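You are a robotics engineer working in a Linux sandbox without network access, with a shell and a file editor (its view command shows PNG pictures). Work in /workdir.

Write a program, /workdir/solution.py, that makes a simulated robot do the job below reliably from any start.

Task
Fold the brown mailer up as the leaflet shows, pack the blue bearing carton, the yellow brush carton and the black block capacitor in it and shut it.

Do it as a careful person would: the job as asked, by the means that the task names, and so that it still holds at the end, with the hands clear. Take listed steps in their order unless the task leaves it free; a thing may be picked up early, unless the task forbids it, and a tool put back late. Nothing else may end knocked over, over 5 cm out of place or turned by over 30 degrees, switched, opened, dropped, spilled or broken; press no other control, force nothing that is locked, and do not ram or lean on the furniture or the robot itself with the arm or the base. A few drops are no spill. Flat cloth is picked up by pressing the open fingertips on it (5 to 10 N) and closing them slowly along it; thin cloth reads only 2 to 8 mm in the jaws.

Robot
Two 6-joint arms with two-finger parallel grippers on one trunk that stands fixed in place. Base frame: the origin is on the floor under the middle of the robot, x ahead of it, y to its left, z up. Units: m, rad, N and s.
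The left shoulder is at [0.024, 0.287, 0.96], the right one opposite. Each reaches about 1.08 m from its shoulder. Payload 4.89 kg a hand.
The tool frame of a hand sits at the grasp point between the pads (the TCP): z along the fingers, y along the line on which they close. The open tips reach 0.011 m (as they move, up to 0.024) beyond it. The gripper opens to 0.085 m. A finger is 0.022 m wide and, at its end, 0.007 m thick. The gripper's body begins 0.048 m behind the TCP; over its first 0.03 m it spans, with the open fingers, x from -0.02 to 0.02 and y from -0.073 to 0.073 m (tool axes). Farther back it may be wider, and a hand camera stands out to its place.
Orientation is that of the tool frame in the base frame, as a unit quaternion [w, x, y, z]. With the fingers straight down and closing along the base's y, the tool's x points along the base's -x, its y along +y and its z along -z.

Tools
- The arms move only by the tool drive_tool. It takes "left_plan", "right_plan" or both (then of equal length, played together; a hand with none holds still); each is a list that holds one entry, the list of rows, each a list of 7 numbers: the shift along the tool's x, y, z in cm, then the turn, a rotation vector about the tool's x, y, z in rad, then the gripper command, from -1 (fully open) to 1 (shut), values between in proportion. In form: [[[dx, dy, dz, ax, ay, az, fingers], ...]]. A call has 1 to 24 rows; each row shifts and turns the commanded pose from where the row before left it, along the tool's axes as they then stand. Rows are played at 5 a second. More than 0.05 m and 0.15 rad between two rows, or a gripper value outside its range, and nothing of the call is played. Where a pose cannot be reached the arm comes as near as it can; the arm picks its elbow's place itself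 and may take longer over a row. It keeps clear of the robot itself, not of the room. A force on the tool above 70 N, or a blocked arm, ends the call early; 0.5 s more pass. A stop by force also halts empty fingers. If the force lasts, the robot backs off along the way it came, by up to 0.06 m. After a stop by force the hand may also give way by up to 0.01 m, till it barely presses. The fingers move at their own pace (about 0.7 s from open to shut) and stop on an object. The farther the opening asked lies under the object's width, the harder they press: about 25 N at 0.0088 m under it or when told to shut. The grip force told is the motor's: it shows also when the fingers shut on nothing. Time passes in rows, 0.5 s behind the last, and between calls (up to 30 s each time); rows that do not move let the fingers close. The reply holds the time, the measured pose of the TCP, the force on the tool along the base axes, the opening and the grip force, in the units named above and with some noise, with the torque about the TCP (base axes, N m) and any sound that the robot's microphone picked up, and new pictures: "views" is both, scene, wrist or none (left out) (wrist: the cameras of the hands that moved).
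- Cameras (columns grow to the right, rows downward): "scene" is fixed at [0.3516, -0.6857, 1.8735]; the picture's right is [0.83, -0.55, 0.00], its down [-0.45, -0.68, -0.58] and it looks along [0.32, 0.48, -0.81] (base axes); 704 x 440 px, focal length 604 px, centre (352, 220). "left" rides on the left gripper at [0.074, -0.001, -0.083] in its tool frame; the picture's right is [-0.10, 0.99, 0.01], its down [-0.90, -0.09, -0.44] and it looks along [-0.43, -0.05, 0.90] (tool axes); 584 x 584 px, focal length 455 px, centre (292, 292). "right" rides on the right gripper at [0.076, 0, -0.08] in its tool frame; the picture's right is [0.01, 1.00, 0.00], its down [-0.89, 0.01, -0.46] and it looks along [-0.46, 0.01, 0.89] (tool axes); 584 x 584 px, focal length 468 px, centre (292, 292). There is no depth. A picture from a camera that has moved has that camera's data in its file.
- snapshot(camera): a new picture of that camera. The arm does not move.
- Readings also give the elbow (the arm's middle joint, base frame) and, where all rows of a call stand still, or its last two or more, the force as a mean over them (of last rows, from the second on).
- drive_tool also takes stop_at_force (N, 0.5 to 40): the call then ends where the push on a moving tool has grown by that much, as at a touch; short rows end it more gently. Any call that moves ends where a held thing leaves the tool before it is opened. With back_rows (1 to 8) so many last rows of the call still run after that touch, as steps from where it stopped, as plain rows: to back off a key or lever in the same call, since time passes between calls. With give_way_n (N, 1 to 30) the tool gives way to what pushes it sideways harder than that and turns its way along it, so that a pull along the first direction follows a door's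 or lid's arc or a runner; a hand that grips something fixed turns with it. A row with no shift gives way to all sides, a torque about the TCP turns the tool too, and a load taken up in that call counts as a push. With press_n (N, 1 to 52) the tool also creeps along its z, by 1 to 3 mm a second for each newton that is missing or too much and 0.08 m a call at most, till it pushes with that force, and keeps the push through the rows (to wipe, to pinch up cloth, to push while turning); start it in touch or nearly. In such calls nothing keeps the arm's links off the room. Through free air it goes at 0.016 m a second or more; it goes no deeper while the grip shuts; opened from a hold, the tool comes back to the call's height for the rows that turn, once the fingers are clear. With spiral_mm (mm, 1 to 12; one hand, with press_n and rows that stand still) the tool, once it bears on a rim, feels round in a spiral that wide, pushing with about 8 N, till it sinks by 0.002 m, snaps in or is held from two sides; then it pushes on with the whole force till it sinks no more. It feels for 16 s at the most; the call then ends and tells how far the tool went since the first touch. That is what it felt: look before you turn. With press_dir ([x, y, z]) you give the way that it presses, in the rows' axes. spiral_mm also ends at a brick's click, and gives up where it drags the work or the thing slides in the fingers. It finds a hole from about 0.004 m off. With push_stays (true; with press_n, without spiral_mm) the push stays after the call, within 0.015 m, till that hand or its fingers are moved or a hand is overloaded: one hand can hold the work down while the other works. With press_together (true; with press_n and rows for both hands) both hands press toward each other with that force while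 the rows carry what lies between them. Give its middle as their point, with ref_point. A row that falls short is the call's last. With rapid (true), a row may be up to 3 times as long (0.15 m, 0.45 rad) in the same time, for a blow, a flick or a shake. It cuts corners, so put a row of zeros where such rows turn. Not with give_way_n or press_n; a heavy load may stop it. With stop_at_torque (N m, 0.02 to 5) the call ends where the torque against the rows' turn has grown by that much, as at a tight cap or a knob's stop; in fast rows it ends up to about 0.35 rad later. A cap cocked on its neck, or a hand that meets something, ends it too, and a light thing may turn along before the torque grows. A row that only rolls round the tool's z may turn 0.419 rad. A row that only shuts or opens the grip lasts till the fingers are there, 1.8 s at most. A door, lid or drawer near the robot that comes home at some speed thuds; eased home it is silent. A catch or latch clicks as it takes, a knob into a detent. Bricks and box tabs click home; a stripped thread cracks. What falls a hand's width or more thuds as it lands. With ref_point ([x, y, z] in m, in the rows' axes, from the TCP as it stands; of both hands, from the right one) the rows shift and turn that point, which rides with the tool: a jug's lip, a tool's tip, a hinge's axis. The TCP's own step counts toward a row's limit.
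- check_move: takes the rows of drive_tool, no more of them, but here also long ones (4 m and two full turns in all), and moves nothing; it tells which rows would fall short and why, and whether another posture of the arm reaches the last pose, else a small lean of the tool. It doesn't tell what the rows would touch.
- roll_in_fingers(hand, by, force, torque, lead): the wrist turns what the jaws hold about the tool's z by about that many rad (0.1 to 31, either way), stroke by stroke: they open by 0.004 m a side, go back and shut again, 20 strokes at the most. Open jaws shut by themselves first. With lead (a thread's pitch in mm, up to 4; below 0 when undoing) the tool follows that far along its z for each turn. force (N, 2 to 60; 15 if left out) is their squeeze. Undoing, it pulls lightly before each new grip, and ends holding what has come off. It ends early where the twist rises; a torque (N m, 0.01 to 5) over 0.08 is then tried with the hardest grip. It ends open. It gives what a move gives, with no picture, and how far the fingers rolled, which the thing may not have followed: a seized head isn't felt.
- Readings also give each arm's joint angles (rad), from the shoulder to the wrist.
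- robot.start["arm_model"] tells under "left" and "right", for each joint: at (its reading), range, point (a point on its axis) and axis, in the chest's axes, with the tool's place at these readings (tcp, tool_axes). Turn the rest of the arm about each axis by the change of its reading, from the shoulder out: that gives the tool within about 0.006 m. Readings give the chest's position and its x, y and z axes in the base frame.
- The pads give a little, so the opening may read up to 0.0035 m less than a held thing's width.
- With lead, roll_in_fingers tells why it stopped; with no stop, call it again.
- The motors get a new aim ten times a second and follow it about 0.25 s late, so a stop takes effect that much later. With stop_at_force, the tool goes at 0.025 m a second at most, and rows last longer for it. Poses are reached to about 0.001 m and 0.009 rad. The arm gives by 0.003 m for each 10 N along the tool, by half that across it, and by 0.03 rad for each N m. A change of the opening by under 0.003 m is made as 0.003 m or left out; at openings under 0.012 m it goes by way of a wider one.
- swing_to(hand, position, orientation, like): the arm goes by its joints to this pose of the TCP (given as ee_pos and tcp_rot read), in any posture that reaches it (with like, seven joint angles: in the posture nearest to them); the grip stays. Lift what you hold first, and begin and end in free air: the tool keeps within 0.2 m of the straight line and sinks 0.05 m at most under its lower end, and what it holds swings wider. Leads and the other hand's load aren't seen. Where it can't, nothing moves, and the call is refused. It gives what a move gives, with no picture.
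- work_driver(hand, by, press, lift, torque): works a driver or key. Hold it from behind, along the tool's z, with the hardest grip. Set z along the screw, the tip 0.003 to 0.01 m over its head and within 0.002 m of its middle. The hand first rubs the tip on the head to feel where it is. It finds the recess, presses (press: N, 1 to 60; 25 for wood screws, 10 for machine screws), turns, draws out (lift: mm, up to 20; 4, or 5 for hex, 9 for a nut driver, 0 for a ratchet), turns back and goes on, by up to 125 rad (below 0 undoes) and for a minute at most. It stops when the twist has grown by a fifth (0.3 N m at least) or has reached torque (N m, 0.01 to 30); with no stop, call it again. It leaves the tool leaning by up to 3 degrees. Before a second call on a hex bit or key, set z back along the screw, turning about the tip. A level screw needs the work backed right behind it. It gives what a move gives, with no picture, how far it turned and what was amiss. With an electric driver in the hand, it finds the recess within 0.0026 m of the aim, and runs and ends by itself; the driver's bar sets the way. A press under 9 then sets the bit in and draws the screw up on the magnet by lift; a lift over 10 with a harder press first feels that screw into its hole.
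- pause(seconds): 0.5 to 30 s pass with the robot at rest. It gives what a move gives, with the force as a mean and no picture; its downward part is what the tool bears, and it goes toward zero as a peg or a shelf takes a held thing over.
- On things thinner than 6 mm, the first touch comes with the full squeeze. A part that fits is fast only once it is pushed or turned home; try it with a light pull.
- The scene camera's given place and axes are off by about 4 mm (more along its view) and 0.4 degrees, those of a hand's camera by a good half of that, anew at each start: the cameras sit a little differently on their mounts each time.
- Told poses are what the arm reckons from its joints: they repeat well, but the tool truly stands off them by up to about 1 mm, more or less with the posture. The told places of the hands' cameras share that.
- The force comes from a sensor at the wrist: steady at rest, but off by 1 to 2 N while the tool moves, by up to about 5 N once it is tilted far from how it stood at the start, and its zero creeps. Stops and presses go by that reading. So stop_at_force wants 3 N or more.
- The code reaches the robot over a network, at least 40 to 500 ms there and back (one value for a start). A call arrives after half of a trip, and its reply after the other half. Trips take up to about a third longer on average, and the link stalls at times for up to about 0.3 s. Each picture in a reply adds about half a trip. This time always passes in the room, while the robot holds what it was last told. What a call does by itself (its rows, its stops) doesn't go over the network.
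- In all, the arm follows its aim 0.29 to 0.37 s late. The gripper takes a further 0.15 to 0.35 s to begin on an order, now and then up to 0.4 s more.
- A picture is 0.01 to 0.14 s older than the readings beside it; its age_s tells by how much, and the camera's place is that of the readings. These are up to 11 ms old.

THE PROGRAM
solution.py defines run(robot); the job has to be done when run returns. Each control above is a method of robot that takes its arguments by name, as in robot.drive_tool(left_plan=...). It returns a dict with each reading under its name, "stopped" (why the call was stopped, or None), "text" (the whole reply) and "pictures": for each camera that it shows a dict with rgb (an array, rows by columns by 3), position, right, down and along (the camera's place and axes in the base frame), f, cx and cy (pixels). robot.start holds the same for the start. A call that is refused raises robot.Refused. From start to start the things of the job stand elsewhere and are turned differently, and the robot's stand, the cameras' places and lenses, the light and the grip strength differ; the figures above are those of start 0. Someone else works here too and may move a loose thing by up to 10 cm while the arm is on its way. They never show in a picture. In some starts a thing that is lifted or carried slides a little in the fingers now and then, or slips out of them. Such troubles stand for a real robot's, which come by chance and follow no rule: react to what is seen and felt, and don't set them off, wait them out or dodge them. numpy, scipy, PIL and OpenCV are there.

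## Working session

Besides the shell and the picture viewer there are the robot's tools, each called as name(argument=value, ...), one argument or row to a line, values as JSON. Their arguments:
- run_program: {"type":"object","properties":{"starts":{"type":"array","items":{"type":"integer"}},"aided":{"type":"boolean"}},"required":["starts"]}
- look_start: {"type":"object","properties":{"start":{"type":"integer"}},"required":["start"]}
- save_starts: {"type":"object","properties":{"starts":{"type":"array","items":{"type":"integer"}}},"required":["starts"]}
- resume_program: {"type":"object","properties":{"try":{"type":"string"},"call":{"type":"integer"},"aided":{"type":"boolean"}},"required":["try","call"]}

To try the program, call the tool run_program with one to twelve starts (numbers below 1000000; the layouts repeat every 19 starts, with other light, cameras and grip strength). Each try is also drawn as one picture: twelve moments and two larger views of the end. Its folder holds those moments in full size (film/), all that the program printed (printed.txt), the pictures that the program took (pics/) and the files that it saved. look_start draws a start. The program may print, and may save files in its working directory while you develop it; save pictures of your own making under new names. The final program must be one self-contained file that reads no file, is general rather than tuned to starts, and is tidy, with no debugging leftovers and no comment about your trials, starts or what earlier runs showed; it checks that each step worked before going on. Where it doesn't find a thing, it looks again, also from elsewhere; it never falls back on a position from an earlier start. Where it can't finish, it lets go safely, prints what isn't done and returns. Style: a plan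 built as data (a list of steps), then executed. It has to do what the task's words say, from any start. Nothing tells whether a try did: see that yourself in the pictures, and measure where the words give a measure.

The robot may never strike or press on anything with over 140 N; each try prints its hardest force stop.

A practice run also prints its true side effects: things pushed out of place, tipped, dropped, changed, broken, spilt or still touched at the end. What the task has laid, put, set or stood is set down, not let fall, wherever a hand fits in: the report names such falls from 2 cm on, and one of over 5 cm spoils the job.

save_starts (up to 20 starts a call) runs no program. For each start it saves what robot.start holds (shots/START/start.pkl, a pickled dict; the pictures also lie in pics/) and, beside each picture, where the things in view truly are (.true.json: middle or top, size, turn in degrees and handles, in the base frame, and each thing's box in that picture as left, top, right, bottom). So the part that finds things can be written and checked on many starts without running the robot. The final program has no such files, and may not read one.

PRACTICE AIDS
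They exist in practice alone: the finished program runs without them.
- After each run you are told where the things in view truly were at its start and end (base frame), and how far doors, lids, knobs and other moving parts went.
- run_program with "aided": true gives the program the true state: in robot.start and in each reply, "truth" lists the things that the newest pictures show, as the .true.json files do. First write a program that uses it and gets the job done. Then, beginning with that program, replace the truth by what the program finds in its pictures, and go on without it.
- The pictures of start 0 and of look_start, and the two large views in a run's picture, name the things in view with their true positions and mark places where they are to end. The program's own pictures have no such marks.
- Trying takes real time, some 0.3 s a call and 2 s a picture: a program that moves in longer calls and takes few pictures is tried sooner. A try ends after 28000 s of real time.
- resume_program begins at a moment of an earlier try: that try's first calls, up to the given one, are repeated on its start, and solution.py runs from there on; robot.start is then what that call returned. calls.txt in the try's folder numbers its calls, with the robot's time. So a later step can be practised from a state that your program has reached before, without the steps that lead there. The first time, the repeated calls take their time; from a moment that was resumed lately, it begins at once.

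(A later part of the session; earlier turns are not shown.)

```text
truly, parts that move: brown mailer front wall turns from 90 (shut) to 0 (open) degrees: -0 at the start, -0 to 115.6 on the way, 89.3 at the end; brown mailer left front ear turns from 90 (shut) to 0 (open) degrees: -0 at the start, -0 to 156.9 on the way, 89.3 at the end; brown mailer left outer wall turns from 90 (shut) to 0 (open) degrees: -0 at the start, -0.5 to 90.3 on the way, 89.6 at the end; brown mailer left wall top turns from 90 (shut) to 0 (open) degrees: -0 at the start, -0 to 100.1 on the way, 85.8 at the end; brown mailer right front ear turns from 90 (shut) to 0 (open) degrees: -0 at the start, -0 to 157.7 on the way, 89.3 at the end; brown mailer left inner wall turns from 90 (shut) to 0 (open) degrees: -0 at the start, -0 to 110 on the way, 93.6 at the end; brown mailer left back ear turns from 90 (shut) to 0 (open) degrees: 0 at the start, 0 to 125.7 on the way, 89.3 at the end; brown mailer back wall turns from 90 (shut) to 0 (open) degrees: -0 at the start, -0 to 118.7 on the way, 91.1 at the end
The mailer is folded, packed and shut.

start 5022: the program ran to its end; ended at 836 s after 377 calls; force stops 0; side effects: none; picture: runs/076_start5022/film.png
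truly, at the start (base frame, m): brown mailer middle [0.759, -0.016, 0.727], turned -94.0 degrees; blue bearing carton middle [0.769, -0.378, 0.743], turned -159.0 degrees; brown mailer inside top [0.763, -0.017, 0.729], turned -94.0 degrees; yellow brush carton middle [0.861, -0.406, 0.743], turned 2.0 degrees; black block capacitor middle [0.937, -0.386, 0.743], turned -109.0 degrees; brown mailer left front ear middle [0.691, 0.101, 0.727], turned to -0.0 degrees (shut 90.0, open 0.0); brown mailer front wall middle [0.682, -0.012, 0.727], turned to -0.0 degrees (shut 90.0, open 0.0); brown mailer left outer wall middle [0.767, 0.117, 0.727], turned to -0.0 degrees (shut 90.0, open 0.0); brown mailer left wall top middle [0.769, 0.156, 0.727], turned to -0.0 degrees (shut 90.0, open 0.0); brown mailer left inner wall middle [0.772, 0.194, 0.727], turned to -0.0 degrees (shut 90.0, open 0.0); brown mailer right front ear middle [0.677, -0.124, 0.727], turned to -0.0 degrees (shut 90.0, open 0.0); brown mailer left back ear middle [0.841, 0.092, 0.727], turned to 0.0 degrees (shut 90.0, open 0.0); brown mailer back wall middle [0.836, -0.021, 0.727], turned to -0.0 degrees (shut 90.0, open 0.0); brown mailer right outer wall middle [0.75, -0.15, 0.727], turned to -0.0 degrees (shut 90.0, open 0.0); brown mailer right inner wall middle [0.746, -0.227, 0.727], turned to -0.0 degrees (shut 90.0, open 0.0); brown mailer right wall top middle [0.748, -0.189, 0.727], turned to -0.0 degrees (shut 90.0, open 0.0)
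truly, at the end (base frame, m): brown mailer right wall top middle [0.72, -0.208, 0.798], turned to 94.0 degrees (shut 90.0, open 0.0); brown mailer left wall top middle [0.737, -0.018, 0.798], turned to 93.5 degrees (shut 90.0, open 0.0); brown mailer right lid wing middle [0.724, -0.2, 0.772], turned to 90.3 degrees (shut 90.0, open 0.0); brown mailer left lid wing middle [0.74, -0.027, 0.772], turned to 89.7 degrees (shut 90.0, open 0.0); brown mailer right outer wall middle [0.72, -0.211, 0.763], turned to 89.6 degrees (shut 90.0, open 0.0); brown mailer left outer wall middle [0.738, -0.015, 0.763], turned to 89.6 degrees (shut 90.0, open 0.0); brown mailer right inner wall middle [0.721, -0.204, 0.763], turned to 85.4 degrees (shut 90.0, open 0.0); brown mailer right front ear middle [0.696, -0.206, 0.761], turned to 89.3 degrees (shut 90.0, open 0.0); brown mailer left inner wall middle [0.737, -0.022, 0.763], turned to 86.0 degrees (shut 90.0, open 0.0); brown mailer left front ear middle [0.714, -0.016, 0.761], turned to 89.4 degrees (shut 90.0, open 0.0); brown mailer lid middle [0.729, -0.113, 0.797], turned to 91.1 degrees (shut 90.0, open 0.0); brown mailer tuck flap middle [0.69, -0.11, 0.763], turned to 88.6 degrees (shut 90.0, open 0.0); brown mailer front wall middle [0.687, -0.109, 0.762], turned to 89.3 degrees (shut 90.0, open 0.0); brown mailer back wall middle [0.77, -0.117, 0.763], turned to 91.1 degrees (shut 90.0, open 0.0); order board middle [0.868, -0.378, 0.73], turned -102.0 degrees
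truly, parts that move: brown mailer left front ear turns from 90 (shut) to 0 (open) degrees: -0 at the start, -0 to 154.5 on the way, 89.4 at the end; brown mailer front wall turns from 90 (shut) to 0 (open) degrees: -0 at the start, -0 to 114.6 on the way, 89.3 at the end; brown mailer left outer wall turns from 90 (shut) to 0 (open) degrees: -0 at the start, -0.2 to 90.3 on the way, 89.6 at the end; brown mailer left wall top turns from 90 (shut) to 0 (open) degrees: -0 at the start, -0 to 100 on the way, 93.5 at the end; brown mailer left inner wall turns from 90 (shut) to 0 (open) degrees: -0 at the start, -0 to 109.5 on the way, 86 at the end; brown mailer right front ear turns from 90 (shut) to 0 (open) degrees: -0 at the start, -0 to 152.6 on the way, 89.3 at the end; brown mailer left back ear turns from 90 (shut) to 0 (open) degrees: 0 at the start, 0 to 127.5 on the way, 89.3 at the end; brown mailer back wall turns from 90 (shut) to 0 (open) degrees: -0 at the start, -0 to 118.2 on the way, 91.1 at the end
slipped in pack the blue bearing carton
slipped in pack the blue bearing carton
The mailer is folded, packed and shut.

start 5023: the program ran to its end; ended at 757 s after 353 calls; force stops 0; side effects: none; picture: runs/076_start5023/film.png
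truly, at the start (base frame, m): brown mailer middle [0.765, 0.005, 0.724], turned -87.0 degrees; blue bearing carton middle [0.914, -0.302, 0.739], turned -17.0 degrees; brown mailer inside top [0.769, 0.005, 0.725], turned -87.0 degrees; yellow brush carton middle [0.834, -0.302, 0.739], turned 126.0 degrees; black block capacitor middle [0.714, -0.306, 0.739], turned 180.0 degrees; brown mailer left front ear middle [0.684, 0.113, 0.724], turned to -0.0 degrees (shut 90.0, open 0.0); brown mailer front wall middle [0.689, 0.0, 0.724], turned to -0.0 degrees (shut 90.0, open 0.0); brown mailer left outer wall middle [0.758, 0.138, 0.724], turned to -0.0 degrees (shut 90.0, open 0.0); brown mailer left wall top middle [0.756, 0.177, 0.724], turned to -0.0 degrees (shut 90.0, open 0.0); brown mailer left inner wall middle [0.754, 0.215, 0.724], turned to -0.0 degrees (shut 90.0, open 0.0); brown mailer left back ear middle [0.834, 0.122, 0.724], turned to 0.0 degrees (shut 90.0, open 0.0); brown mailer right front ear middle [0.696, -0.112, 0.724], turned to -0.0 degrees (shut 90.0, open 0.0); brown mailer back wall middle [0.842, 0.009, 0.724], turned to -0.0 degrees (shut 90.0, open 0.0); order board middle [0.818, -0.305, 0.727], turned 98.0 degrees; brown mailer right outer wall middle [0.773, -0.129, 0.724], turned to -0.0 degrees (shut 90.0, open 0.0); brown mailer right inner wall middle [0.777, -0.206, 0.724], turned to -0.0 degrees (shut 90.0, open 0.0)
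truly, at the end (base frame, m): brown mailer middle [0.73, -0.062, 0.724], turned -90.0 degrees; brown mailer left wall top middle [0.73, 0.034, 0.794], turned to 94.2 degrees (shut 90.0, open 0.0); brown mailer right wall top middle [0.729, -0.157, 0.794], turned to 94.4 degrees (shut 90.0, open 0.0); brown mailer left lid wing middle [0.733, 0.026, 0.768], turned to 89.6 degrees (shut 90.0, open 0.0); brown mailer right lid wing middle [0.733, -0.148, 0.768], turned to 90.4 degrees (shut 90.0, open 0.0); brown mailer left outer wall middle [0.73, 0.037, 0.759], turned to 89.6 degrees (shut 90.0, open 0.0); brown mailer right outer wall middle [0.729, -0.16, 0.759], turned to 89.6 degrees (shut 90.0, open 0.0); brown mailer left front ear middle [0.706, 0.034, 0.758], turned to 89.3 degrees (shut 90.0, open 0.0); brown mailer left inner wall middle [0.73, 0.03, 0.76], turned to 85.2 degrees (shut 90.0, open 0.0); brown mailer right front ear middle [0.705, -0.157, 0.758], turned to 89.3 degrees (shut 90.0, open 0.0); brown mailer right inner wall middle [0.729, -0.153, 0.76], turned to 85.0 degrees (shut 90.0, open 0.0); brown mailer lid middle [0.73, -0.062, 0.793], turned to 91.1 degrees (shut 90.0, open 0.0); brown mailer tuck flap middle [0.691, -0.061, 0.76], turned to 88.5 degrees (shut 90.0, open 0.0); brown mailer front wall middle [0.688, -0.061, 0.759], turned to 89.3 degrees (shut 90.0, open 0.0); brown mailer back wall middle [0.77, -0.062, 0.759], turned to 91.1 degrees (shut 90.0, open 0.0); order board middle [0.818, -0.305, 0.727], turned 98.0 degrees
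truly, parts that move: brown mailer left front ear turns from 90 (shut) to 0 (open) degrees: -0 at the start, -0 to 160.9 on the way, 89.3 at the end; brown mailer front wall turns from 90 (shut) to 0 (open) degrees: -0 at the start, -0 to 115.5 on the way, 89.3 at the end; brown mailer left outer wall turns from 90 (shut) to 0 (open) degrees: -0 at the start, -0.1 to 90.4 on the way, 89.6 at the end; brown mailer left wall top turns from 90 (shut) to 0 (open) degrees: -0 at the start, -0 to 99.7 on the way, 94.2 at the end; brown mailer left inner wall turns from 90 (shut) to 0 (open) degrees: -0 at the start, -0 to 109.6 on the way, 85.2 at the end; brown mailer left back ear turns from 90 (shut) to 0 (open) degrees: 0 at the start, 0 to 127.9 on the way, 89.3 at the end; brown mailer right front ear turns from 90 (shut) to 0 (open) degrees: -0 at the start, -0 to 156.8 on the way, 89.3 at the end; brown mailer back wall turns from 90 (shut) to 0 (open) degrees: -0 at the start, -0 to 117.7 on the way, 91.1 at the end
The mailer is folded, packed and shut.

start 5024: the program ran to its end; ended at 779 s after 371 calls; force stops 0; side effects: none; picture: runs/076_start5024/film.png
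truly, at the start (base frame, m): brown mailer middle [0.782, -0.064, 0.74], turned -76.0 degrees; blue bearing carton middle [0.727, -0.359, 0.755], turned 149.0 degrees; brown mailer inside top [0.785, -0.063, 0.741], turned -76.0 degrees; yellow brush carton middle [0.796, -0.373, 0.755], turned 72.0 degrees; black block capacitor middle [0.899, -0.392, 0.755], turned -2.0 degrees; brown mailer left front ear middle [0.682, 0.028, 0.74], turned to -0.0 degrees (shut 90.0, open 0.0); brown mailer left wall top middle [0.74, 0.104, 0.74], turned to -0.0 degrees (shut 90.0, open 0.0); brown mailer left outer wall middle [0.749, 0.066, 0.74], turned to -0.0 degrees (shut 90.0, open 0.0); brown mailer left inner wall middle [0.731, 0.141, 0.74], turned to -0.0 degrees (shut 90.0, open 0.0); brown mailer left back ear middle [0.828, 0.064, 0.74], turned to 0.0 degrees (shut 90.0, open 0.0); brown mailer front wall middle [0.707, -0.082, 0.74], turned to -0.0 degrees (shut 90.0, open 0.0); brown mailer back wall middle [0.857, -0.045, 0.74], turned to -0.0 degrees (shut 90.0, open 0.0); brown mailer left lid wing middle [0.901, 0.081, 0.74], turned to 0.0 degrees (shut 90.0, open 0.0); brown mailer right front ear middle [0.736, -0.191, 0.74], turned to -0.0 degrees (shut 90.0, open 0.0); brown mailer lid middle [0.93, -0.027, 0.74], turned to -0.0 degrees (shut 90.0, open 0.0); brown mailer right outer wall middle [0.814, -0.194, 0.74], turned to -0.0 degrees (shut 90.0, open 0.0)
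truly, at the end (base frame, m): brown mailer middle [0.744, -0.099, 0.74], turned -97.0 degrees; brown mailer left wall top middle [0.755, -0.004, 0.81], turned to 94.0 degrees (shut 90.0, open 0.0); brown mailer right wall top middle [0.732, -0.193, 0.811], turned to 91.7 degrees (shut 90.0, open 0.0); brown mailer left lid wing middle [0.758, -0.012, 0.784], turned to 89.6 degrees (shut 90.0, open 0.0); brown mailer right lid wing middle [0.737, -0.186, 0.784], turned to 89.2 degrees (shut 90.0, open 0.0); brown mailer left outer wall middle [0.756, -0.001, 0.775], turned to 89.6 degrees (shut 90.0, open 0.0); brown mailer right outer wall middle [0.732, -0.196, 0.775], turned to 89.6 degrees (shut 90.0, open 0.0); brown mailer left inner wall middle [0.755, -0.008, 0.776], turned to 85.4 degrees (shut 90.0, open 0.0); brown mailer left front ear middle [0.732, -0.001, 0.773], turned to 89.3 degrees (shut 90.0, open 0.0); brown mailer right inner wall middle [0.733, -0.189, 0.776], turned to 87.8 degrees (shut 90.0, open 0.0); brown mailer right front ear middle [0.709, -0.19, 0.773], turned to 89.3 degrees (shut 90.0, open 0.0); brown mailer lid middle [0.744, -0.099, 0.809], turned to 91.1 degrees (shut 90.0, open 0.0); brown mailer tuck flap middle [0.705, -0.094, 0.775], turned to 88.5 degrees (shut 90.0, open 0.0); brown mailer front wall middle [0.702, -0.094, 0.775], turned to 89.3 degrees (shut 90.0, open 0.0); brown mailer back wall middle [0.784, -0.104, 0.775], turned to 91.1 degrees (shut 90.0, open 0.0); order board middle [0.81, -0.375, 0.743], turned -113.0 degrees
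truly, parts that move: brown mailer left front ear turns from 90 (shut) to 0 (open) degrees: -0 at the start, -0 to 157.3 on the way, 89.3 at the end; brown mailer left wall top turns from 90 (shut) to 0 (open) degrees: -0 at the start, -0 to 100.1 on the way, 94 at the end; brown mailer left outer wall turns from 90 (shut) to 0 (open) degrees: -0 at the start, -0 to 90.4 on the way, 89.6 at the end; brown mailer left inner wall turns from 90 (shut) to 0 (open) degrees: -0 at the start, -0 to 109.9 on the way, 85.4 at the end; brown mailer left back ear turns from 90 (shut) to 0 (open) degrees: 0 at the start, 0 to 129.8 on the way, 89.3 at the end; brown mailer front wall turns from 90 (shut) to 0 (open) degrees: -0 at the start, -0 to 115.6 on the way, 89.3 at the end; brown mailer back wall turns from 90 (shut) to 0 (open) degrees: -0 at the start, -0 to 117.3 on the way, 91.1 at the end; brown mailer left lid wing turns from 90 (shut) to 0 (open) degrees: 0 at the start, 0 to 154.8 on the way, 89.6 at the end
check failed in slide the front wall over the edge
The mailer is folded, packed and shut.

start 5027: the program ran to its end; ended at 776 s after 350 calls; force stops 0; side effects: none; picture: runs/076_start5027/film.png
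truly, at the start (base frame, m): brown mailer middle [0.737, -0.006, 0.733], turned -102.0 degrees; blue bearing carton middle [0.956, -0.308, 0.748], turned -45.0 degrees; brown mailer inside top [0.741, -0.006, 0.734], turned -102.0 degrees; yellow brush carton middle [0.888, -0.309, 0.748], turned 55.0 degrees; black block capacitor middle [0.809, -0.286, 0.748], turned -57.0 degrees; brown mailer left front ear middle [0.686, 0.12, 0.733], turned to -0.0 degrees (shut 90.0, open 0.0); brown mailer right inner wall middle [0.695, -0.212, 0.733], turned to -0.0 degrees (shut 90.0, open 0.0); brown mailer front wall middle [0.662, 0.01, 0.733], turned to -0.0 degrees (shut 90.0, open 0.0); brown mailer right wall top middle [0.702, -0.175, 0.733], turned to -0.0 degrees (shut 90.0, open 0.0); brown mailer left outer wall middle [0.764, 0.126, 0.733], turned to -0.0 degrees (shut 90.0, open 0.0); brown mailer left wall top middle [0.772, 0.164, 0.733], turned to -0.0 degrees (shut 90.0, open 0.0); order board middle [0.88, -0.304, 0.736], turned 79.0 degrees; brown mailer left inner wall middle [0.779, 0.201, 0.733], turned to -0.0 degrees (shut 90.0, open 0.0); brown mailer right outer wall middle [0.71, -0.137, 0.733], turned to -0.0 degrees (shut 90.0, open 0.0); brown mailer right front ear middle [0.641, -0.101, 0.733], turned to -0.0 degrees (shut 90.0, open 0.0); brown mailer right back ear middle [0.788, -0.131, 0.733], turned to 0.0 degrees (shut 90.0, open 0.0)
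truly, at the end (base frame, m): brown mailer right wall top middle [0.703, -0.144, 0.804], turned to 91.4 degrees (shut 90.0, open 0.0); brown mailer left wall top middle [0.698, 0.046, 0.803], turned to 94.4 degrees (shut 90.0, open 0.0); brown mailer right lid wing middle [0.706, -0.136, 0.777], turned to 89.2 degrees (shut 90.0, open 0.0); brown mailer left lid wing middle [0.701, 0.038, 0.777], turned to 89.8 degrees (shut 90.0, open 0.0); brown mailer right outer wall middle [0.703, -0.148, 0.768], turned to 89.6 degrees (shut 90.0, open 0.0); brown mailer left outer wall middle [0.698, 0.049, 0.768], turned to 89.6 degrees (shut 90.0, open 0.0); brown mailer right inner wall middle [0.703, -0.141, 0.769], turned to 88.1 degrees (shut 90.0, open 0.0); brown mailer right front ear middle [0.679, -0.145, 0.766], turned to 89.3 degrees (shut 90.0, open 0.0); brown mailer left inner wall middle [0.698, 0.042, 0.768], turned to 85.0 degrees (shut 90.0, open 0.0); brown mailer left front ear middle [0.674, 0.045, 0.766], turned to 89.4 degrees (shut 90.0, open 0.0); brown mailer lid middle [0.701, -0.049, 0.802], turned to 91.1 degrees (shut 90.0, open 0.0); brown mailer tuck flap middle [0.662, -0.05, 0.769], turned to 88.6 degrees (shut 90.0, open 0.0); brown mailer front wall middle [0.659, -0.05, 0.768], turned to 89.3 degrees (shut 90.0, open 0.0); brown mailer back wall middle [0.741, -0.048, 0.768], turned to 91.1 degrees (shut 90.0, open 0.0); order board middle [0.88, -0.304, 0.736], turned 79.0 degrees
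truly, parts that move: brown mailer left front ear turns from 90 (shut) to 0 (open) degrees: -0 at the start, -0 to 157.6 on the way, 89.4 at the end; brown mailer right inner wall turns from 90 (shut) to 0 (open) degrees: -0 at the start, -0 to 109.6 on the way, 88.1 at the end; brown mailer front wall turns from 90 (shut) to 0 (open) degrees: -0 at the start, -0 to 115.5 on the way, 89.3 at the end; brown mailer right wall top turns from 90 (shut) to 0 (open) degrees: -0 at the start, -0 to 100.1 on the way, 91.4 at the end; brown mailer left outer wall turns from 90 (shut) to 0 (open) degrees: -0 at the start, -0.3 to 90.4 on the way, 89.6 at the end; brown mailer left wall top turns from 90 (shut) to 0 (open) degrees: -0 at the start, -0 to 100 on the way, 94.4 at the end; brown mailer left inner wall turns from 90 (shut) to 0 (open) degrees: -0 at the start, -0 to 109.9 on the way, 85 at the end; brown mailer right outer wall turns from 90 (shut) to 0 (open) degrees: -0 at the start, -0.3 to 90.3 on the way, 89.6 at the end
The mailer is folded, packed and shut.

start 5028: the program ran to its end; ended at 728 s after 351 calls; force stops 0; side effects: none; picture: runs/076_start5028/film.png
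truly, at the start (base frame, m): brown mailer middle [0.712, 0.003, 0.73], turned -108.0 degrees; blue bearing carton middle [0.728, -0.333, 0.746], turned -34.0 degrees; brown mailer inside top [0.716, 0.001, 0.731], turned -108.0 degrees; yellow brush carton middle [0.823, -0.311, 0.746], turned -168.0 degrees; black block capacitor middle [0.891, -0.266, 0.745], turned 174.0 degrees; brown mailer left front ear middle [0.676, 0.133, 0.73], turned to -0.0 degrees (shut 90.0, open 0.0); brown mailer front wall middle [0.639, 0.026, 0.73], turned to -0.0 degrees (shut 90.0, open 0.0); brown mailer left outer wall middle [0.754, 0.13, 0.73], turned to -0.0 degrees (shut 90.0, open 0.0); brown mailer left wall top middle [0.766, 0.167, 0.73], turned to -0.0 degrees (shut 90.0, open 0.0); brown mailer left inner wall middle [0.777, 0.203, 0.73], turned to -0.0 degrees (shut 90.0, open 0.0); brown mailer right front ear middle [0.606, -0.081, 0.73], turned to -0.0 degrees (shut 90.0, open 0.0); brown mailer left back ear middle [0.818, 0.087, 0.73], turned to 0.0 degrees (shut 90.0, open 0.0); brown mailer back wall middle [0.786, -0.021, 0.73], turned to -0.0 degrees (shut 90.0, open 0.0); order board middle [0.815, -0.307, 0.733], turned -79.0 degrees; brown mailer right outer wall middle [0.671, -0.125, 0.73], turned to -0.0 degrees (shut 90.0, open 0.0); brown mailer right inner wall middle [0.647, -0.198, 0.73], turned to -0.0 degrees (shut 90.0, open 0.0)
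truly, at the end (base frame, m): yellow brush carton middle [0.69, -0.006, 0.739], turned 176.0 degrees; brown mailer right wall top middle [0.675, -0.16, 0.8], turned to 92.1 degrees (shut 90.0, open 0.0); brown mailer left wall top middle [0.692, 0.03, 0.8], turned to 94.1 degrees (shut 90.0, open 0.0); brown mailer right lid wing middle [0.679, -0.152, 0.774], turned to 90.1 degrees (shut 90.0, open 0.0); brown mailer left lid wing middle [0.695, 0.021, 0.774], turned to 89.8 degrees (shut 90.0, open 0.0); brown mailer right outer wall middle [0.675, -0.163, 0.765], turned to 89.6 degrees (shut 90.0, open 0.0); brown mailer left outer wall middle [0.692, 0.033, 0.765], turned to 89.6 degrees (shut 90.0, open 0.0); brown mailer right inner wall middle [0.675, -0.156, 0.766], turned to 87.3 degrees (shut 90.0, open 0.0); brown mailer right front ear middle [0.651, -0.158, 0.763], turned to 89.3 degrees (shut 90.0, open 0.0); brown mailer left inner wall middle [0.692, 0.026, 0.766], turned to 85.3 degrees (shut 90.0, open 0.0); brown mailer left front ear middle [0.668, 0.032, 0.763], turned to 89.5 degrees (shut 90.0, open 0.0); brown mailer lid middle [0.684, -0.065, 0.799], turned to 91.1 degrees (shut 90.0, open 0.0); brown mailer tuck flap middle [0.645, -0.062, 0.765], turned to 88.5 degrees (shut 90.0, open 0.0); brown mailer front wall middle [0.642, -0.061, 0.765], turned to 89.3 degrees (shut 90.0, open 0.0); brown mailer back wall middle [0.724, -0.069, 0.765], turned to 91.1 degrees (shut 90.0, open 0.0); order board middle [0.815, -0.307, 0.733], turned -79.0 degrees
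truly, parts that move: brown mailer left front ear turns from 90 (shut) to 0 (open) degrees: -0 at the start, -0 to 157.7 on the way, 89.5 at the end; brown mailer front wall turns from 90 (shut) to 0 (open) degrees: -0 at the start, -0 to 115.9 on the way, 89.3 at the end; brown mailer left outer wall turns from 90 (shut) to 0 (open) degrees: -0 at the start, -0.7 to 90.4 on the way, 89.6 at the end; brown mailer left wall top turns from 90 (shut) to 0 (open) degrees: -0 at the start, -0 to 100 on the way, 94.1 at the end; brown mailer left inner wall turns from 90 (shut) to 0 (open) degrees: -0 at the start, -0 to 110 on the way, 85.3 at the end; brown mailer right front ear turns from 90 (shut) to 0 (open) degrees: -0 at the start, -0 to 158 on the way, 89.3 at the end; brown mailer left back ear turns from 90 (shut) to 0 (open) degrees: 0 at the start, 0 to 127.5 on the way, 89.4 at the end; brown mailer back wall turns from 90 (shut) to 0 (open) degrees: -0 at the start, -0 to 117.9 on the way, 91.1 at the end
The mailer is folded, packed and shut.

start 5029: the program ran to its end; ended at 733 s after 353 calls; force stops 0; side effects: none; picture: runs/076_start5029/film.png
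truly, at the start (base frame, m): brown mailer middle [0.724, -0.108, 0.728], turned -119.0 degrees; blue bearing carton middle [0.707, -0.412, 0.743], turned 159.0 degrees; brown mailer inside top [0.727, -0.11, 0.729], turned -119.0 degrees; yellow brush carton middle [0.772, -0.442, 0.742], turned 162.0 degrees; black block capacitor middle [0.843, -0.415, 0.742], turned -9.0 degrees; brown mailer left front ear middle [0.713, 0.027, 0.728], turned to -0.0 degrees (shut 90.0, open 0.0); brown mailer front wall middle [0.657, -0.071, 0.728], turned to -0.0 degrees (shut 90.0, open 0.0); brown mailer left outer wall middle [0.789, 0.009, 0.728], turned to -0.0 degrees (shut 90.0, open 0.0); brown mailer left wall top middle [0.808, 0.043, 0.728], turned to -0.0 degrees (shut 90.0, open 0.0); brown mailer left inner wall middle [0.826, 0.076, 0.728], turned to -0.0 degrees (shut 90.0, open 0.0); brown mailer left back ear middle [0.844, -0.046, 0.728], turned to 0.0 degrees (shut 90.0, open 0.0); brown mailer right inner wall middle [0.621, -0.292, 0.728], turned to -0.0 degrees (shut 90.0, open 0.0); brown mailer right front ear middle [0.603, -0.17, 0.728], turned to -0.0 degrees (shut 90.0, open 0.0); brown mailer back wall middle [0.791, -0.146, 0.728], turned to -0.0 degrees (shut 90.0, open 0.0); brown mailer right wall top middle [0.64, -0.259, 0.728], turned to -0.0 degrees (shut 90.0, open 0.0); order board middle [0.78, -0.419, 0.731], turned -88.0 degrees
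truly, at the end (base frame, m): brown mailer right wall top middle [0.682, -0.27, 0.799], turned to 93.8 degrees (shut 90.0, open 0.0); brown mailer left wall top middle [0.695, -0.08, 0.799], turned to 94.4 degrees (shut 90.0, open 0.0); brown mailer right lid wing middle [0.686, -0.262, 0.773], turned to 90.5 degrees (shut 90.0, open 0.0); brown mailer left lid wing middle [0.697, -0.088, 0.773], turned to 90.1 degrees (shut 90.0, open 0.0); brown mailer right outer wall middle [0.682, -0.273, 0.764], turned to 89.6 degrees (shut 90.0, open 0.0); brown mailer left outer wall middle [0.695, -0.077, 0.764], turned to 89.6 degrees (shut 90.0, open 0.0); brown mailer right inner wall middle [0.683, -0.266, 0.764], turned to 85.6 degrees (shut 90.0, open 0.0); brown mailer right front ear middle [0.658, -0.268, 0.762], turned to 89.3 degrees (shut 90.0, open 0.0); brown mailer left inner wall middle [0.694, -0.084, 0.764], turned to 85.0 degrees (shut 90.0, open 0.0); brown mailer left front ear middle [0.671, -0.079, 0.762], turned to 89.3 degrees (shut 90.0, open 0.0); brown mailer lid middle [0.689, -0.175, 0.797], turned to 91.1 degrees (shut 90.0, open 0.0); brown mailer tuck flap middle [0.65, -0.173, 0.764], turned to 88.5 degrees (shut 90.0, open 0.0); brown mailer front wall middle [0.647, -0.172, 0.763], turned to 89.3 degrees (shut 90.0, open 0.0); brown mailer back wall middle [0.729, -0.178, 0.764], turned to 91.1 degrees (shut 90.0, open 0.0); order board middle [0.78, -0.419, 0.731], turned -88.0 degrees
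truly, parts that move: brown mailer left front ear turns from 90 (shut) to 0 (open) degrees: -0 at the start, -0 to 154.7 on the way, 89.3 at the end; brown mailer front wall turns from 90 (shut) to 0 (open) degrees: -0 at the start, -0 to 115.9 on the way, 89.3 at the end; brown mailer left outer wall turns from 90 (shut) to 0 (open) degrees: -0 at the start, -0.2 to 90.3 on the way, 89.6 at the end; brown mailer left wall top turns from 90 (shut) to 0 (open) degrees: -0 at the start, -0 to 100 on the way, 94.4 at the end; brown mailer left inner wall turns from 90 (shut) to 0 (open) degrees: -0 at the start, -0 to 99.4 on the way, 85 at the end; brown mailer left back ear turns from 90 (shut) to 0 (open) degrees: 0 at the start, 0 to 129.9 on the way, 89.3 at the end; brown mailer right inner wall turns from 90 (shut) to 0 (open) degrees: -0 at the start, -0 to 109.6 on the way, 85.6 at the end; brown mailer right front ear turns from 90 (shut) to 0 (open) degrees: -0 at the start, -0 to 158.1 on the way, 89.3 at the end
The mailer is folded, packed and shut.

start 5031: the program ran to its end; ended at 679 s after 353 calls; force stops 0; side effects: none; picture: runs/076_start5031/film.png
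truly, at the start (base frame, m): brown mailer middle [0.731, -0.094, 0.729], turned -113.0 degrees; blue bearing carton middle [0.726, -0.392, 0.745], turned -129.0 degrees; brown mailer inside top [0.735, -0.095, 0.73], turned -113.0 degrees; yellow brush carton middle [0.822, -0.382, 0.744], turned -60.0 degrees; black block capacitor middle [0.893, -0.4, 0.745], turned -75.0 degrees; brown mailer left front ear middle [0.706, 0.04, 0.729], turned to -0.0 degrees (shut 90.0, open 0.0); brown mailer front wall middle [0.661, -0.064, 0.729], turned to -0.0 degrees (shut 90.0, open 0.0); brown mailer left outer wall middle [0.784, 0.03, 0.729], turned to -0.0 degrees (shut 90.0, open 0.0); brown mailer right front ear middle [0.618, -0.168, 0.729], turned to -0.0 degrees (shut 90.0, open 0.0); brown mailer left wall top middle [0.799, 0.066, 0.729], turned to -0.0 degrees (shut 90.0, open 0.0); brown mailer left inner wall middle [0.814, 0.101, 0.729], turned to -0.0 degrees (shut 90.0, open 0.0); brown mailer right inner wall middle [0.649, -0.288, 0.729], turned to -0.0 degrees (shut 90.0, open 0.0); order board middle [0.809, -0.378, 0.732], turned -92.0 degrees; brown mailer right wall top middle [0.664, -0.253, 0.729], turned to -0.0 degrees (shut 90.0, open 0.0); brown mailer left back ear middle [0.845, -0.019, 0.729], turned to 0.0 degrees (shut 90.0, open 0.0)
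truly, at the end (base frame, m): brown mailer middle [0.705, -0.131, 0.729], turned -96.0 degrees; brown mailer right wall top middle [0.694, -0.226, 0.799], turned to 94.6 degrees (shut 90.0, open 0.0); brown mailer left wall top middle [0.715, -0.037, 0.799], turned to 94.0 degrees (shut 90.0, open 0.0); brown mailer right lid wing middle [0.699, -0.218, 0.773], turned to 89.2 degrees (shut 90.0, open 0.0); brown mailer left lid wing middle [0.718, -0.045, 0.773], turned to 90.2 degrees (shut 90.0, open 0.0); brown mailer right outer wall middle [0.694, -0.229, 0.764], turned to 89.6 degrees (shut 90.0, open 0.0); brown mailer left outer wall middle [0.716, -0.033, 0.764], turned to 89.6 degrees (shut 90.0, open 0.0); brown mailer right front ear middle [0.671, -0.223, 0.763], turned to 89.3 degrees (shut 90.0, open 0.0); brown mailer right inner wall middle [0.695, -0.222, 0.765], turned to 84.8 degrees (shut 90.0, open 0.0); brown mailer left inner wall middle [0.715, -0.04, 0.765], turned to 85.4 degrees (shut 90.0, open 0.0); brown mailer left front ear middle [0.692, -0.034, 0.763], turned to 89.3 degrees (shut 90.0, open 0.0); brown mailer lid middle [0.705, -0.131, 0.798], turned to 91.2 degrees (shut 90.0, open 0.0); brown mailer tuck flap middle [0.666, -0.127, 0.765], turned to 88.5 degrees (shut 90.0, open 0.0); brown mailer front wall middle [0.663, -0.127, 0.764], turned to 89.3 degrees (shut 90.0, open 0.0); brown mailer back wall middle [0.745, -0.136, 0.764], turned to 91.1 degrees (shut 90.0, open 0.0); order board middle [0.81, -0.378, 0.732], turned -92.0 degrees
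truly, parts that move: brown mailer left front ear turns from 90 (shut) to 0 (open) degrees: -0 at the start, -0 to 155.6 on the way, 89.3 at the end; brown mailer front wall turns from 90 (shut) to 0 (open) degrees: -0 at the start, -0 to 115.5 on the way, 89.3 at the end; brown mailer left outer wall turns from 90 (shut) to 0 (open) degrees: -0 at the start, -0.2 to 90.3 on the way, 89.6 at the end; brown mailer right front ear turns from 90 (shut) to 0 (open) degrees: -0 at the start, -0 to 157.4 on the way, 89.3 at the end; brown mailer left wall top turns from 90 (shut) to 0 (open) degrees: -0 at the start, -0 to 100.2 on the way, 94 at the end; brown mailer left inner wall turns from 90 (shut) to 0 (open) degrees: -0 at the start, -0 to 99.3 on the way, 85.4 at the end; brown mailer right inner wall turns from 90 (shut) to 0 (open) degrees: -0 at the start, -0 to 99.2 on the way, 84.8 at the end; brown mailer right wall top turns from 90 (shut) to 0 (open) degrees: -0 at the start, -0 to 100.1 on the way, 94.6 at the end
The mailer is folded, packed and shut.

start 5033: the program ran to its end; ended at 800 s after 367 calls; force stops 0; side effects: none; picture: runs/076_start5033/film.png
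truly, at the start (base frame, m): brown mailer middle [0.778, 0.073, 0.729], turned -85.0 degrees; blue bearing carton middle [0.744, -0.267, 0.744], turned -4.0 degrees; brown mailer inside top [0.782, 0.073, 0.731], turned -85.0 degrees; yellow brush carton middle [0.827, -0.276, 0.744], turned 42.0 degrees; black block capacitor middle [0.934, -0.226, 0.745], turned 57.0 degrees; brown mailer left front ear middle [0.694, 0.179, 0.729], turned to -0.0 degrees (shut 90.0, open 0.0); brown mailer left wall top middle [0.764, 0.245, 0.729], turned to -0.0 degrees (shut 90.0, open 0.0); brown mailer left outer wall middle [0.767, 0.206, 0.729], turned to -0.0 degrees (shut 90.0, open 0.0); brown mailer left inner wall middle [0.761, 0.283, 0.729], turned to -0.0 degrees (shut 90.0, open 0.0); brown mailer front wall middle [0.701, 0.067, 0.729], turned to -0.0 degrees (shut 90.0, open 0.0); brown mailer left back ear middle [0.844, 0.191, 0.729], turned to 0.0 degrees (shut 90.0, open 0.0); brown mailer back wall middle [0.855, 0.079, 0.729], turned to -0.0 degrees (shut 90.0, open 0.0); brown mailer right front ear middle [0.712, -0.046, 0.729], turned to -0.0 degrees (shut 90.0, open 0.0); brown mailer left lid wing middle [0.919, 0.196, 0.729], turned to 0.0 degrees (shut 90.0, open 0.0); brown mailer right outer wall middle [0.788, -0.061, 0.729], turned to -0.0 degrees (shut 90.0, open 0.0)
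truly, at the end (base frame, m): brown mailer right wall top middle [0.719, -0.113, 0.8], turned to 94.3 degrees (shut 90.0, open 0.0); brown mailer left wall top middle [0.72, 0.077, 0.8], turned to 94.4 degrees (shut 90.0, open 0.0); brown mailer right lid wing middle [0.722, -0.105, 0.774], turned to 90.4 degrees (shut 90.0, open 0.0); brown mailer left lid wing middle [0.723, 0.069, 0.774], turned to 89.7 degrees (shut 90.0, open 0.0); brown mailer right outer wall middle [0.719, -0.117, 0.765], turned to 89.6 degrees (shut 90.0, open 0.0); brown mailer left outer wall middle [0.72, 0.08, 0.765], turned to 89.6 degrees (shut 90.0, open 0.0); brown mailer right front ear middle [0.695, -0.113, 0.763], turned to 89.3 degrees (shut 90.0, open 0.0); brown mailer right inner wall middle [0.719, -0.109, 0.765], turned to 85.1 degrees (shut 90.0, open 0.0); brown mailer left inner wall middle [0.72, 0.073, 0.765], turned to 85.0 degrees (shut 90.0, open 0.0); brown mailer left front ear middle [0.696, 0.077, 0.763], turned to 89.4 degrees (shut 90.0, open 0.0); brown mailer lid middle [0.72, -0.018, 0.799], turned to 91.2 degrees (shut 90.0, open 0.0); brown mailer tuck flap middle [0.68, -0.018, 0.765], turned to 88.5 degrees (shut 90.0, open 0.0); brown mailer front wall middle [0.677, -0.018, 0.765], turned to 89.3 degrees (shut 90.0, open 0.0); brown mailer back wall middle [0.76, -0.018, 0.765], turned to 91.1 degrees (shut 90.0, open 0.0); order board middle [0.837, -0.259, 0.732], turned -77.0 degrees
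truly, parts that move: brown mailer left front ear turns from 90 (shut) to 0 (open) degrees: -0 at the start, -0 to 157.3 on the way, 89.4 at the end; brown mailer left wall top turns from 90 (shut) to 0 (open) degrees: -0 at the start, -0 to 100.1 on the way, 94.4 at the end; brown mailer left outer wall turns from 90 (shut) to 0 (open) degrees: -0 at the start, -0.1 to 90.3 on the way, 89.6 at the end; brown mailer left inner wall turns from 90 (shut) to 0 (open) degrees: -0 at the start, -0 to 109.7 on the way, 85 at the end; brown mailer front wall turns from 90 (shut) to 0 (open) degrees: -0 at the start, -0 to 115.1 on the way, 89.3 at the end; brown mailer left back ear turns from 90 (shut) to 0 (open) degrees: 0 at the start, 0 to 127.9 on the way, 89.3 at the end; brown mailer back wall turns from 90 (shut) to 0 (open) degrees: -0 at the start, -0 to 119 on the way, 91.1 at the end; brown mailer right front ear turns from 90 (shut) to 0 (open) degrees: -0 at the start, -0 to 154.6 on the way, 89.3 at the end
check failed in pack the yellow brush carton
The mailer is folded, packed and shut.

start 5034: the program ran to its end; ended at 686 s after 357 calls; force stops 0; side effects: none; picture: runs/076_start5034/film.png
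truly, at the start (base frame, m): brown mailer middle [0.703, -0.012, 0.723], turned -92.0 degrees; blue bearing carton middle [0.658, -0.334, 0.738], turned -78.0 degrees; brown mailer inside top [0.707, -0.012, 0.724], turned -92.0 degrees; yellow brush carton middle [0.749, -0.313, 0.739], turned 95.0 degrees; black block capacitor middle [0.841, -0.274, 0.739], turned -54.0 degrees; brown mailer left front ear middle [0.632, 0.104, 0.723], turned to -0.0 degrees (shut 90.0, open 0.0); brown mailer front wall middle [0.626, -0.009, 0.723], turned to -0.0 degrees (shut 90.0, open 0.0); brown mailer left outer wall middle [0.708, 0.122, 0.723], turned to -0.0 degrees (shut 90.0, open 0.0); brown mailer left wall top middle [0.71, 0.161, 0.723], turned to -0.0 degrees (shut 90.0, open 0.0); brown mailer left inner wall middle [0.711, 0.199, 0.723], turned to -0.0 degrees (shut 90.0, open 0.0); brown mailer right front ear middle [0.624, -0.121, 0.723], turned to -0.0 degrees (shut 90.0, open 0.0); brown mailer left back ear middle [0.782, 0.098, 0.723], turned to 0.0 degrees (shut 90.0, open 0.0); brown mailer back wall middle [0.78, -0.014, 0.723], turned to -0.0 degrees (shut 90.0, open 0.0); brown mailer right inner wall middle [0.695, -0.222, 0.723], turned to -0.0 degrees (shut 90.0, open 0.0); brown mailer right wall top middle [0.696, -0.184, 0.723], turned to -0.0 degrees (shut 90.0, open 0.0); brown mailer right outer wall middle [0.698, -0.145, 0.723], turned to -0.0 degrees (shut 90.0, open 0.0)
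truly, at the end (base frame, m): brown mailer left wall top middle [0.68, 0.03, 0.794], turned to 94.5 degrees (shut 90.0, open 0.0); brown mailer right wall top middle [0.671, -0.161, 0.794], turned to 94.5 degrees (shut 90.0, open 0.0); brown mailer left lid wing middle [0.683, 0.022, 0.767], turned to 89.2 degrees (shut 90.0, open 0.0); brown mailer right lid wing middle [0.675, -0.153, 0.767], turned to 89.5 degrees (shut 90.0, open 0.0); brown mailer left outer wall middle [0.68, 0.033, 0.759], turned to 89.6 degrees (shut 90.0, open 0.0); brown mailer right outer wall middle [0.671, -0.164, 0.759], turned to 89.6 degrees (shut 90.0, open 0.0); brown mailer left front ear middle [0.656, 0.03, 0.757], turned to 89.4 degrees (shut 90.0, open 0.0); brown mailer left inner wall middle [0.68, 0.026, 0.759], turned to 85.0 degrees (shut 90.0, open 0.0); brown mailer right front ear middle [0.647, -0.16, 0.757], turned to 89.3 degrees (shut 90.0, open 0.0); brown mailer right inner wall middle [0.672, -0.157, 0.759], turned to 84.9 degrees (shut 90.0, open 0.0); brown mailer lid middle [0.676, -0.066, 0.792], turned to 91.2 degrees (shut 90.0, open 0.0); brown mailer tuck flap middle [0.637, -0.064, 0.759], turned to 88.5 degrees (shut 90.0, open 0.0); brown mailer front wall middle [0.634, -0.064, 0.758], turned to 89.3 degrees (shut 90.0, open 0.0); brown mailer back wall middle [0.716, -0.067, 0.758], turned to 91.1 degrees (shut 90.0, open 0.0); order board middle [0.762, -0.315, 0.726], turned -77.0 degrees
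truly, parts that move: brown mailer left front ear turns from 90 (shut) to 0 (open) degrees: -0 at the start, -0 to 159.9 on the way, 89.4 at the end; brown mailer front wall turns from 90 (shut) to 0 (open) degrees: -0 at the start, -0 to 115.9 on the way, 89.3 at the end; brown mailer left outer wall turns from 90 (shut) to 0 (open) degrees: -0 at the start, -0.4 to 90.4 on the way, 89.6 at the end; brown mailer left wall top turns from 90 (shut) to 0 (open) degrees: -0 at the start, -0 to 100 on the way, 94.5 at the end; brown mailer left inner wall turns from 90 (shut) to 0 (open) degrees: -0 at the start, -0 to 109.2 on the way, 85 at the end; brown mailer right front ear turns from 90 (shut) to 0 (open) degrees: -0 at the start, -0 to 160.5 on the way, 89.3 at the end; brown mailer left back ear turns from 90 (shut) to 0 (open) degrees: 0 at the start, 0 to 129.4 on the way, 89.3 at the end; brown mailer back wall turns from 90 (shut) to 0 (open) degrees: -0 at the start, -0 to 118.5 on the way, 91.1 at the end
The mailer is folded, packed and shut.
```

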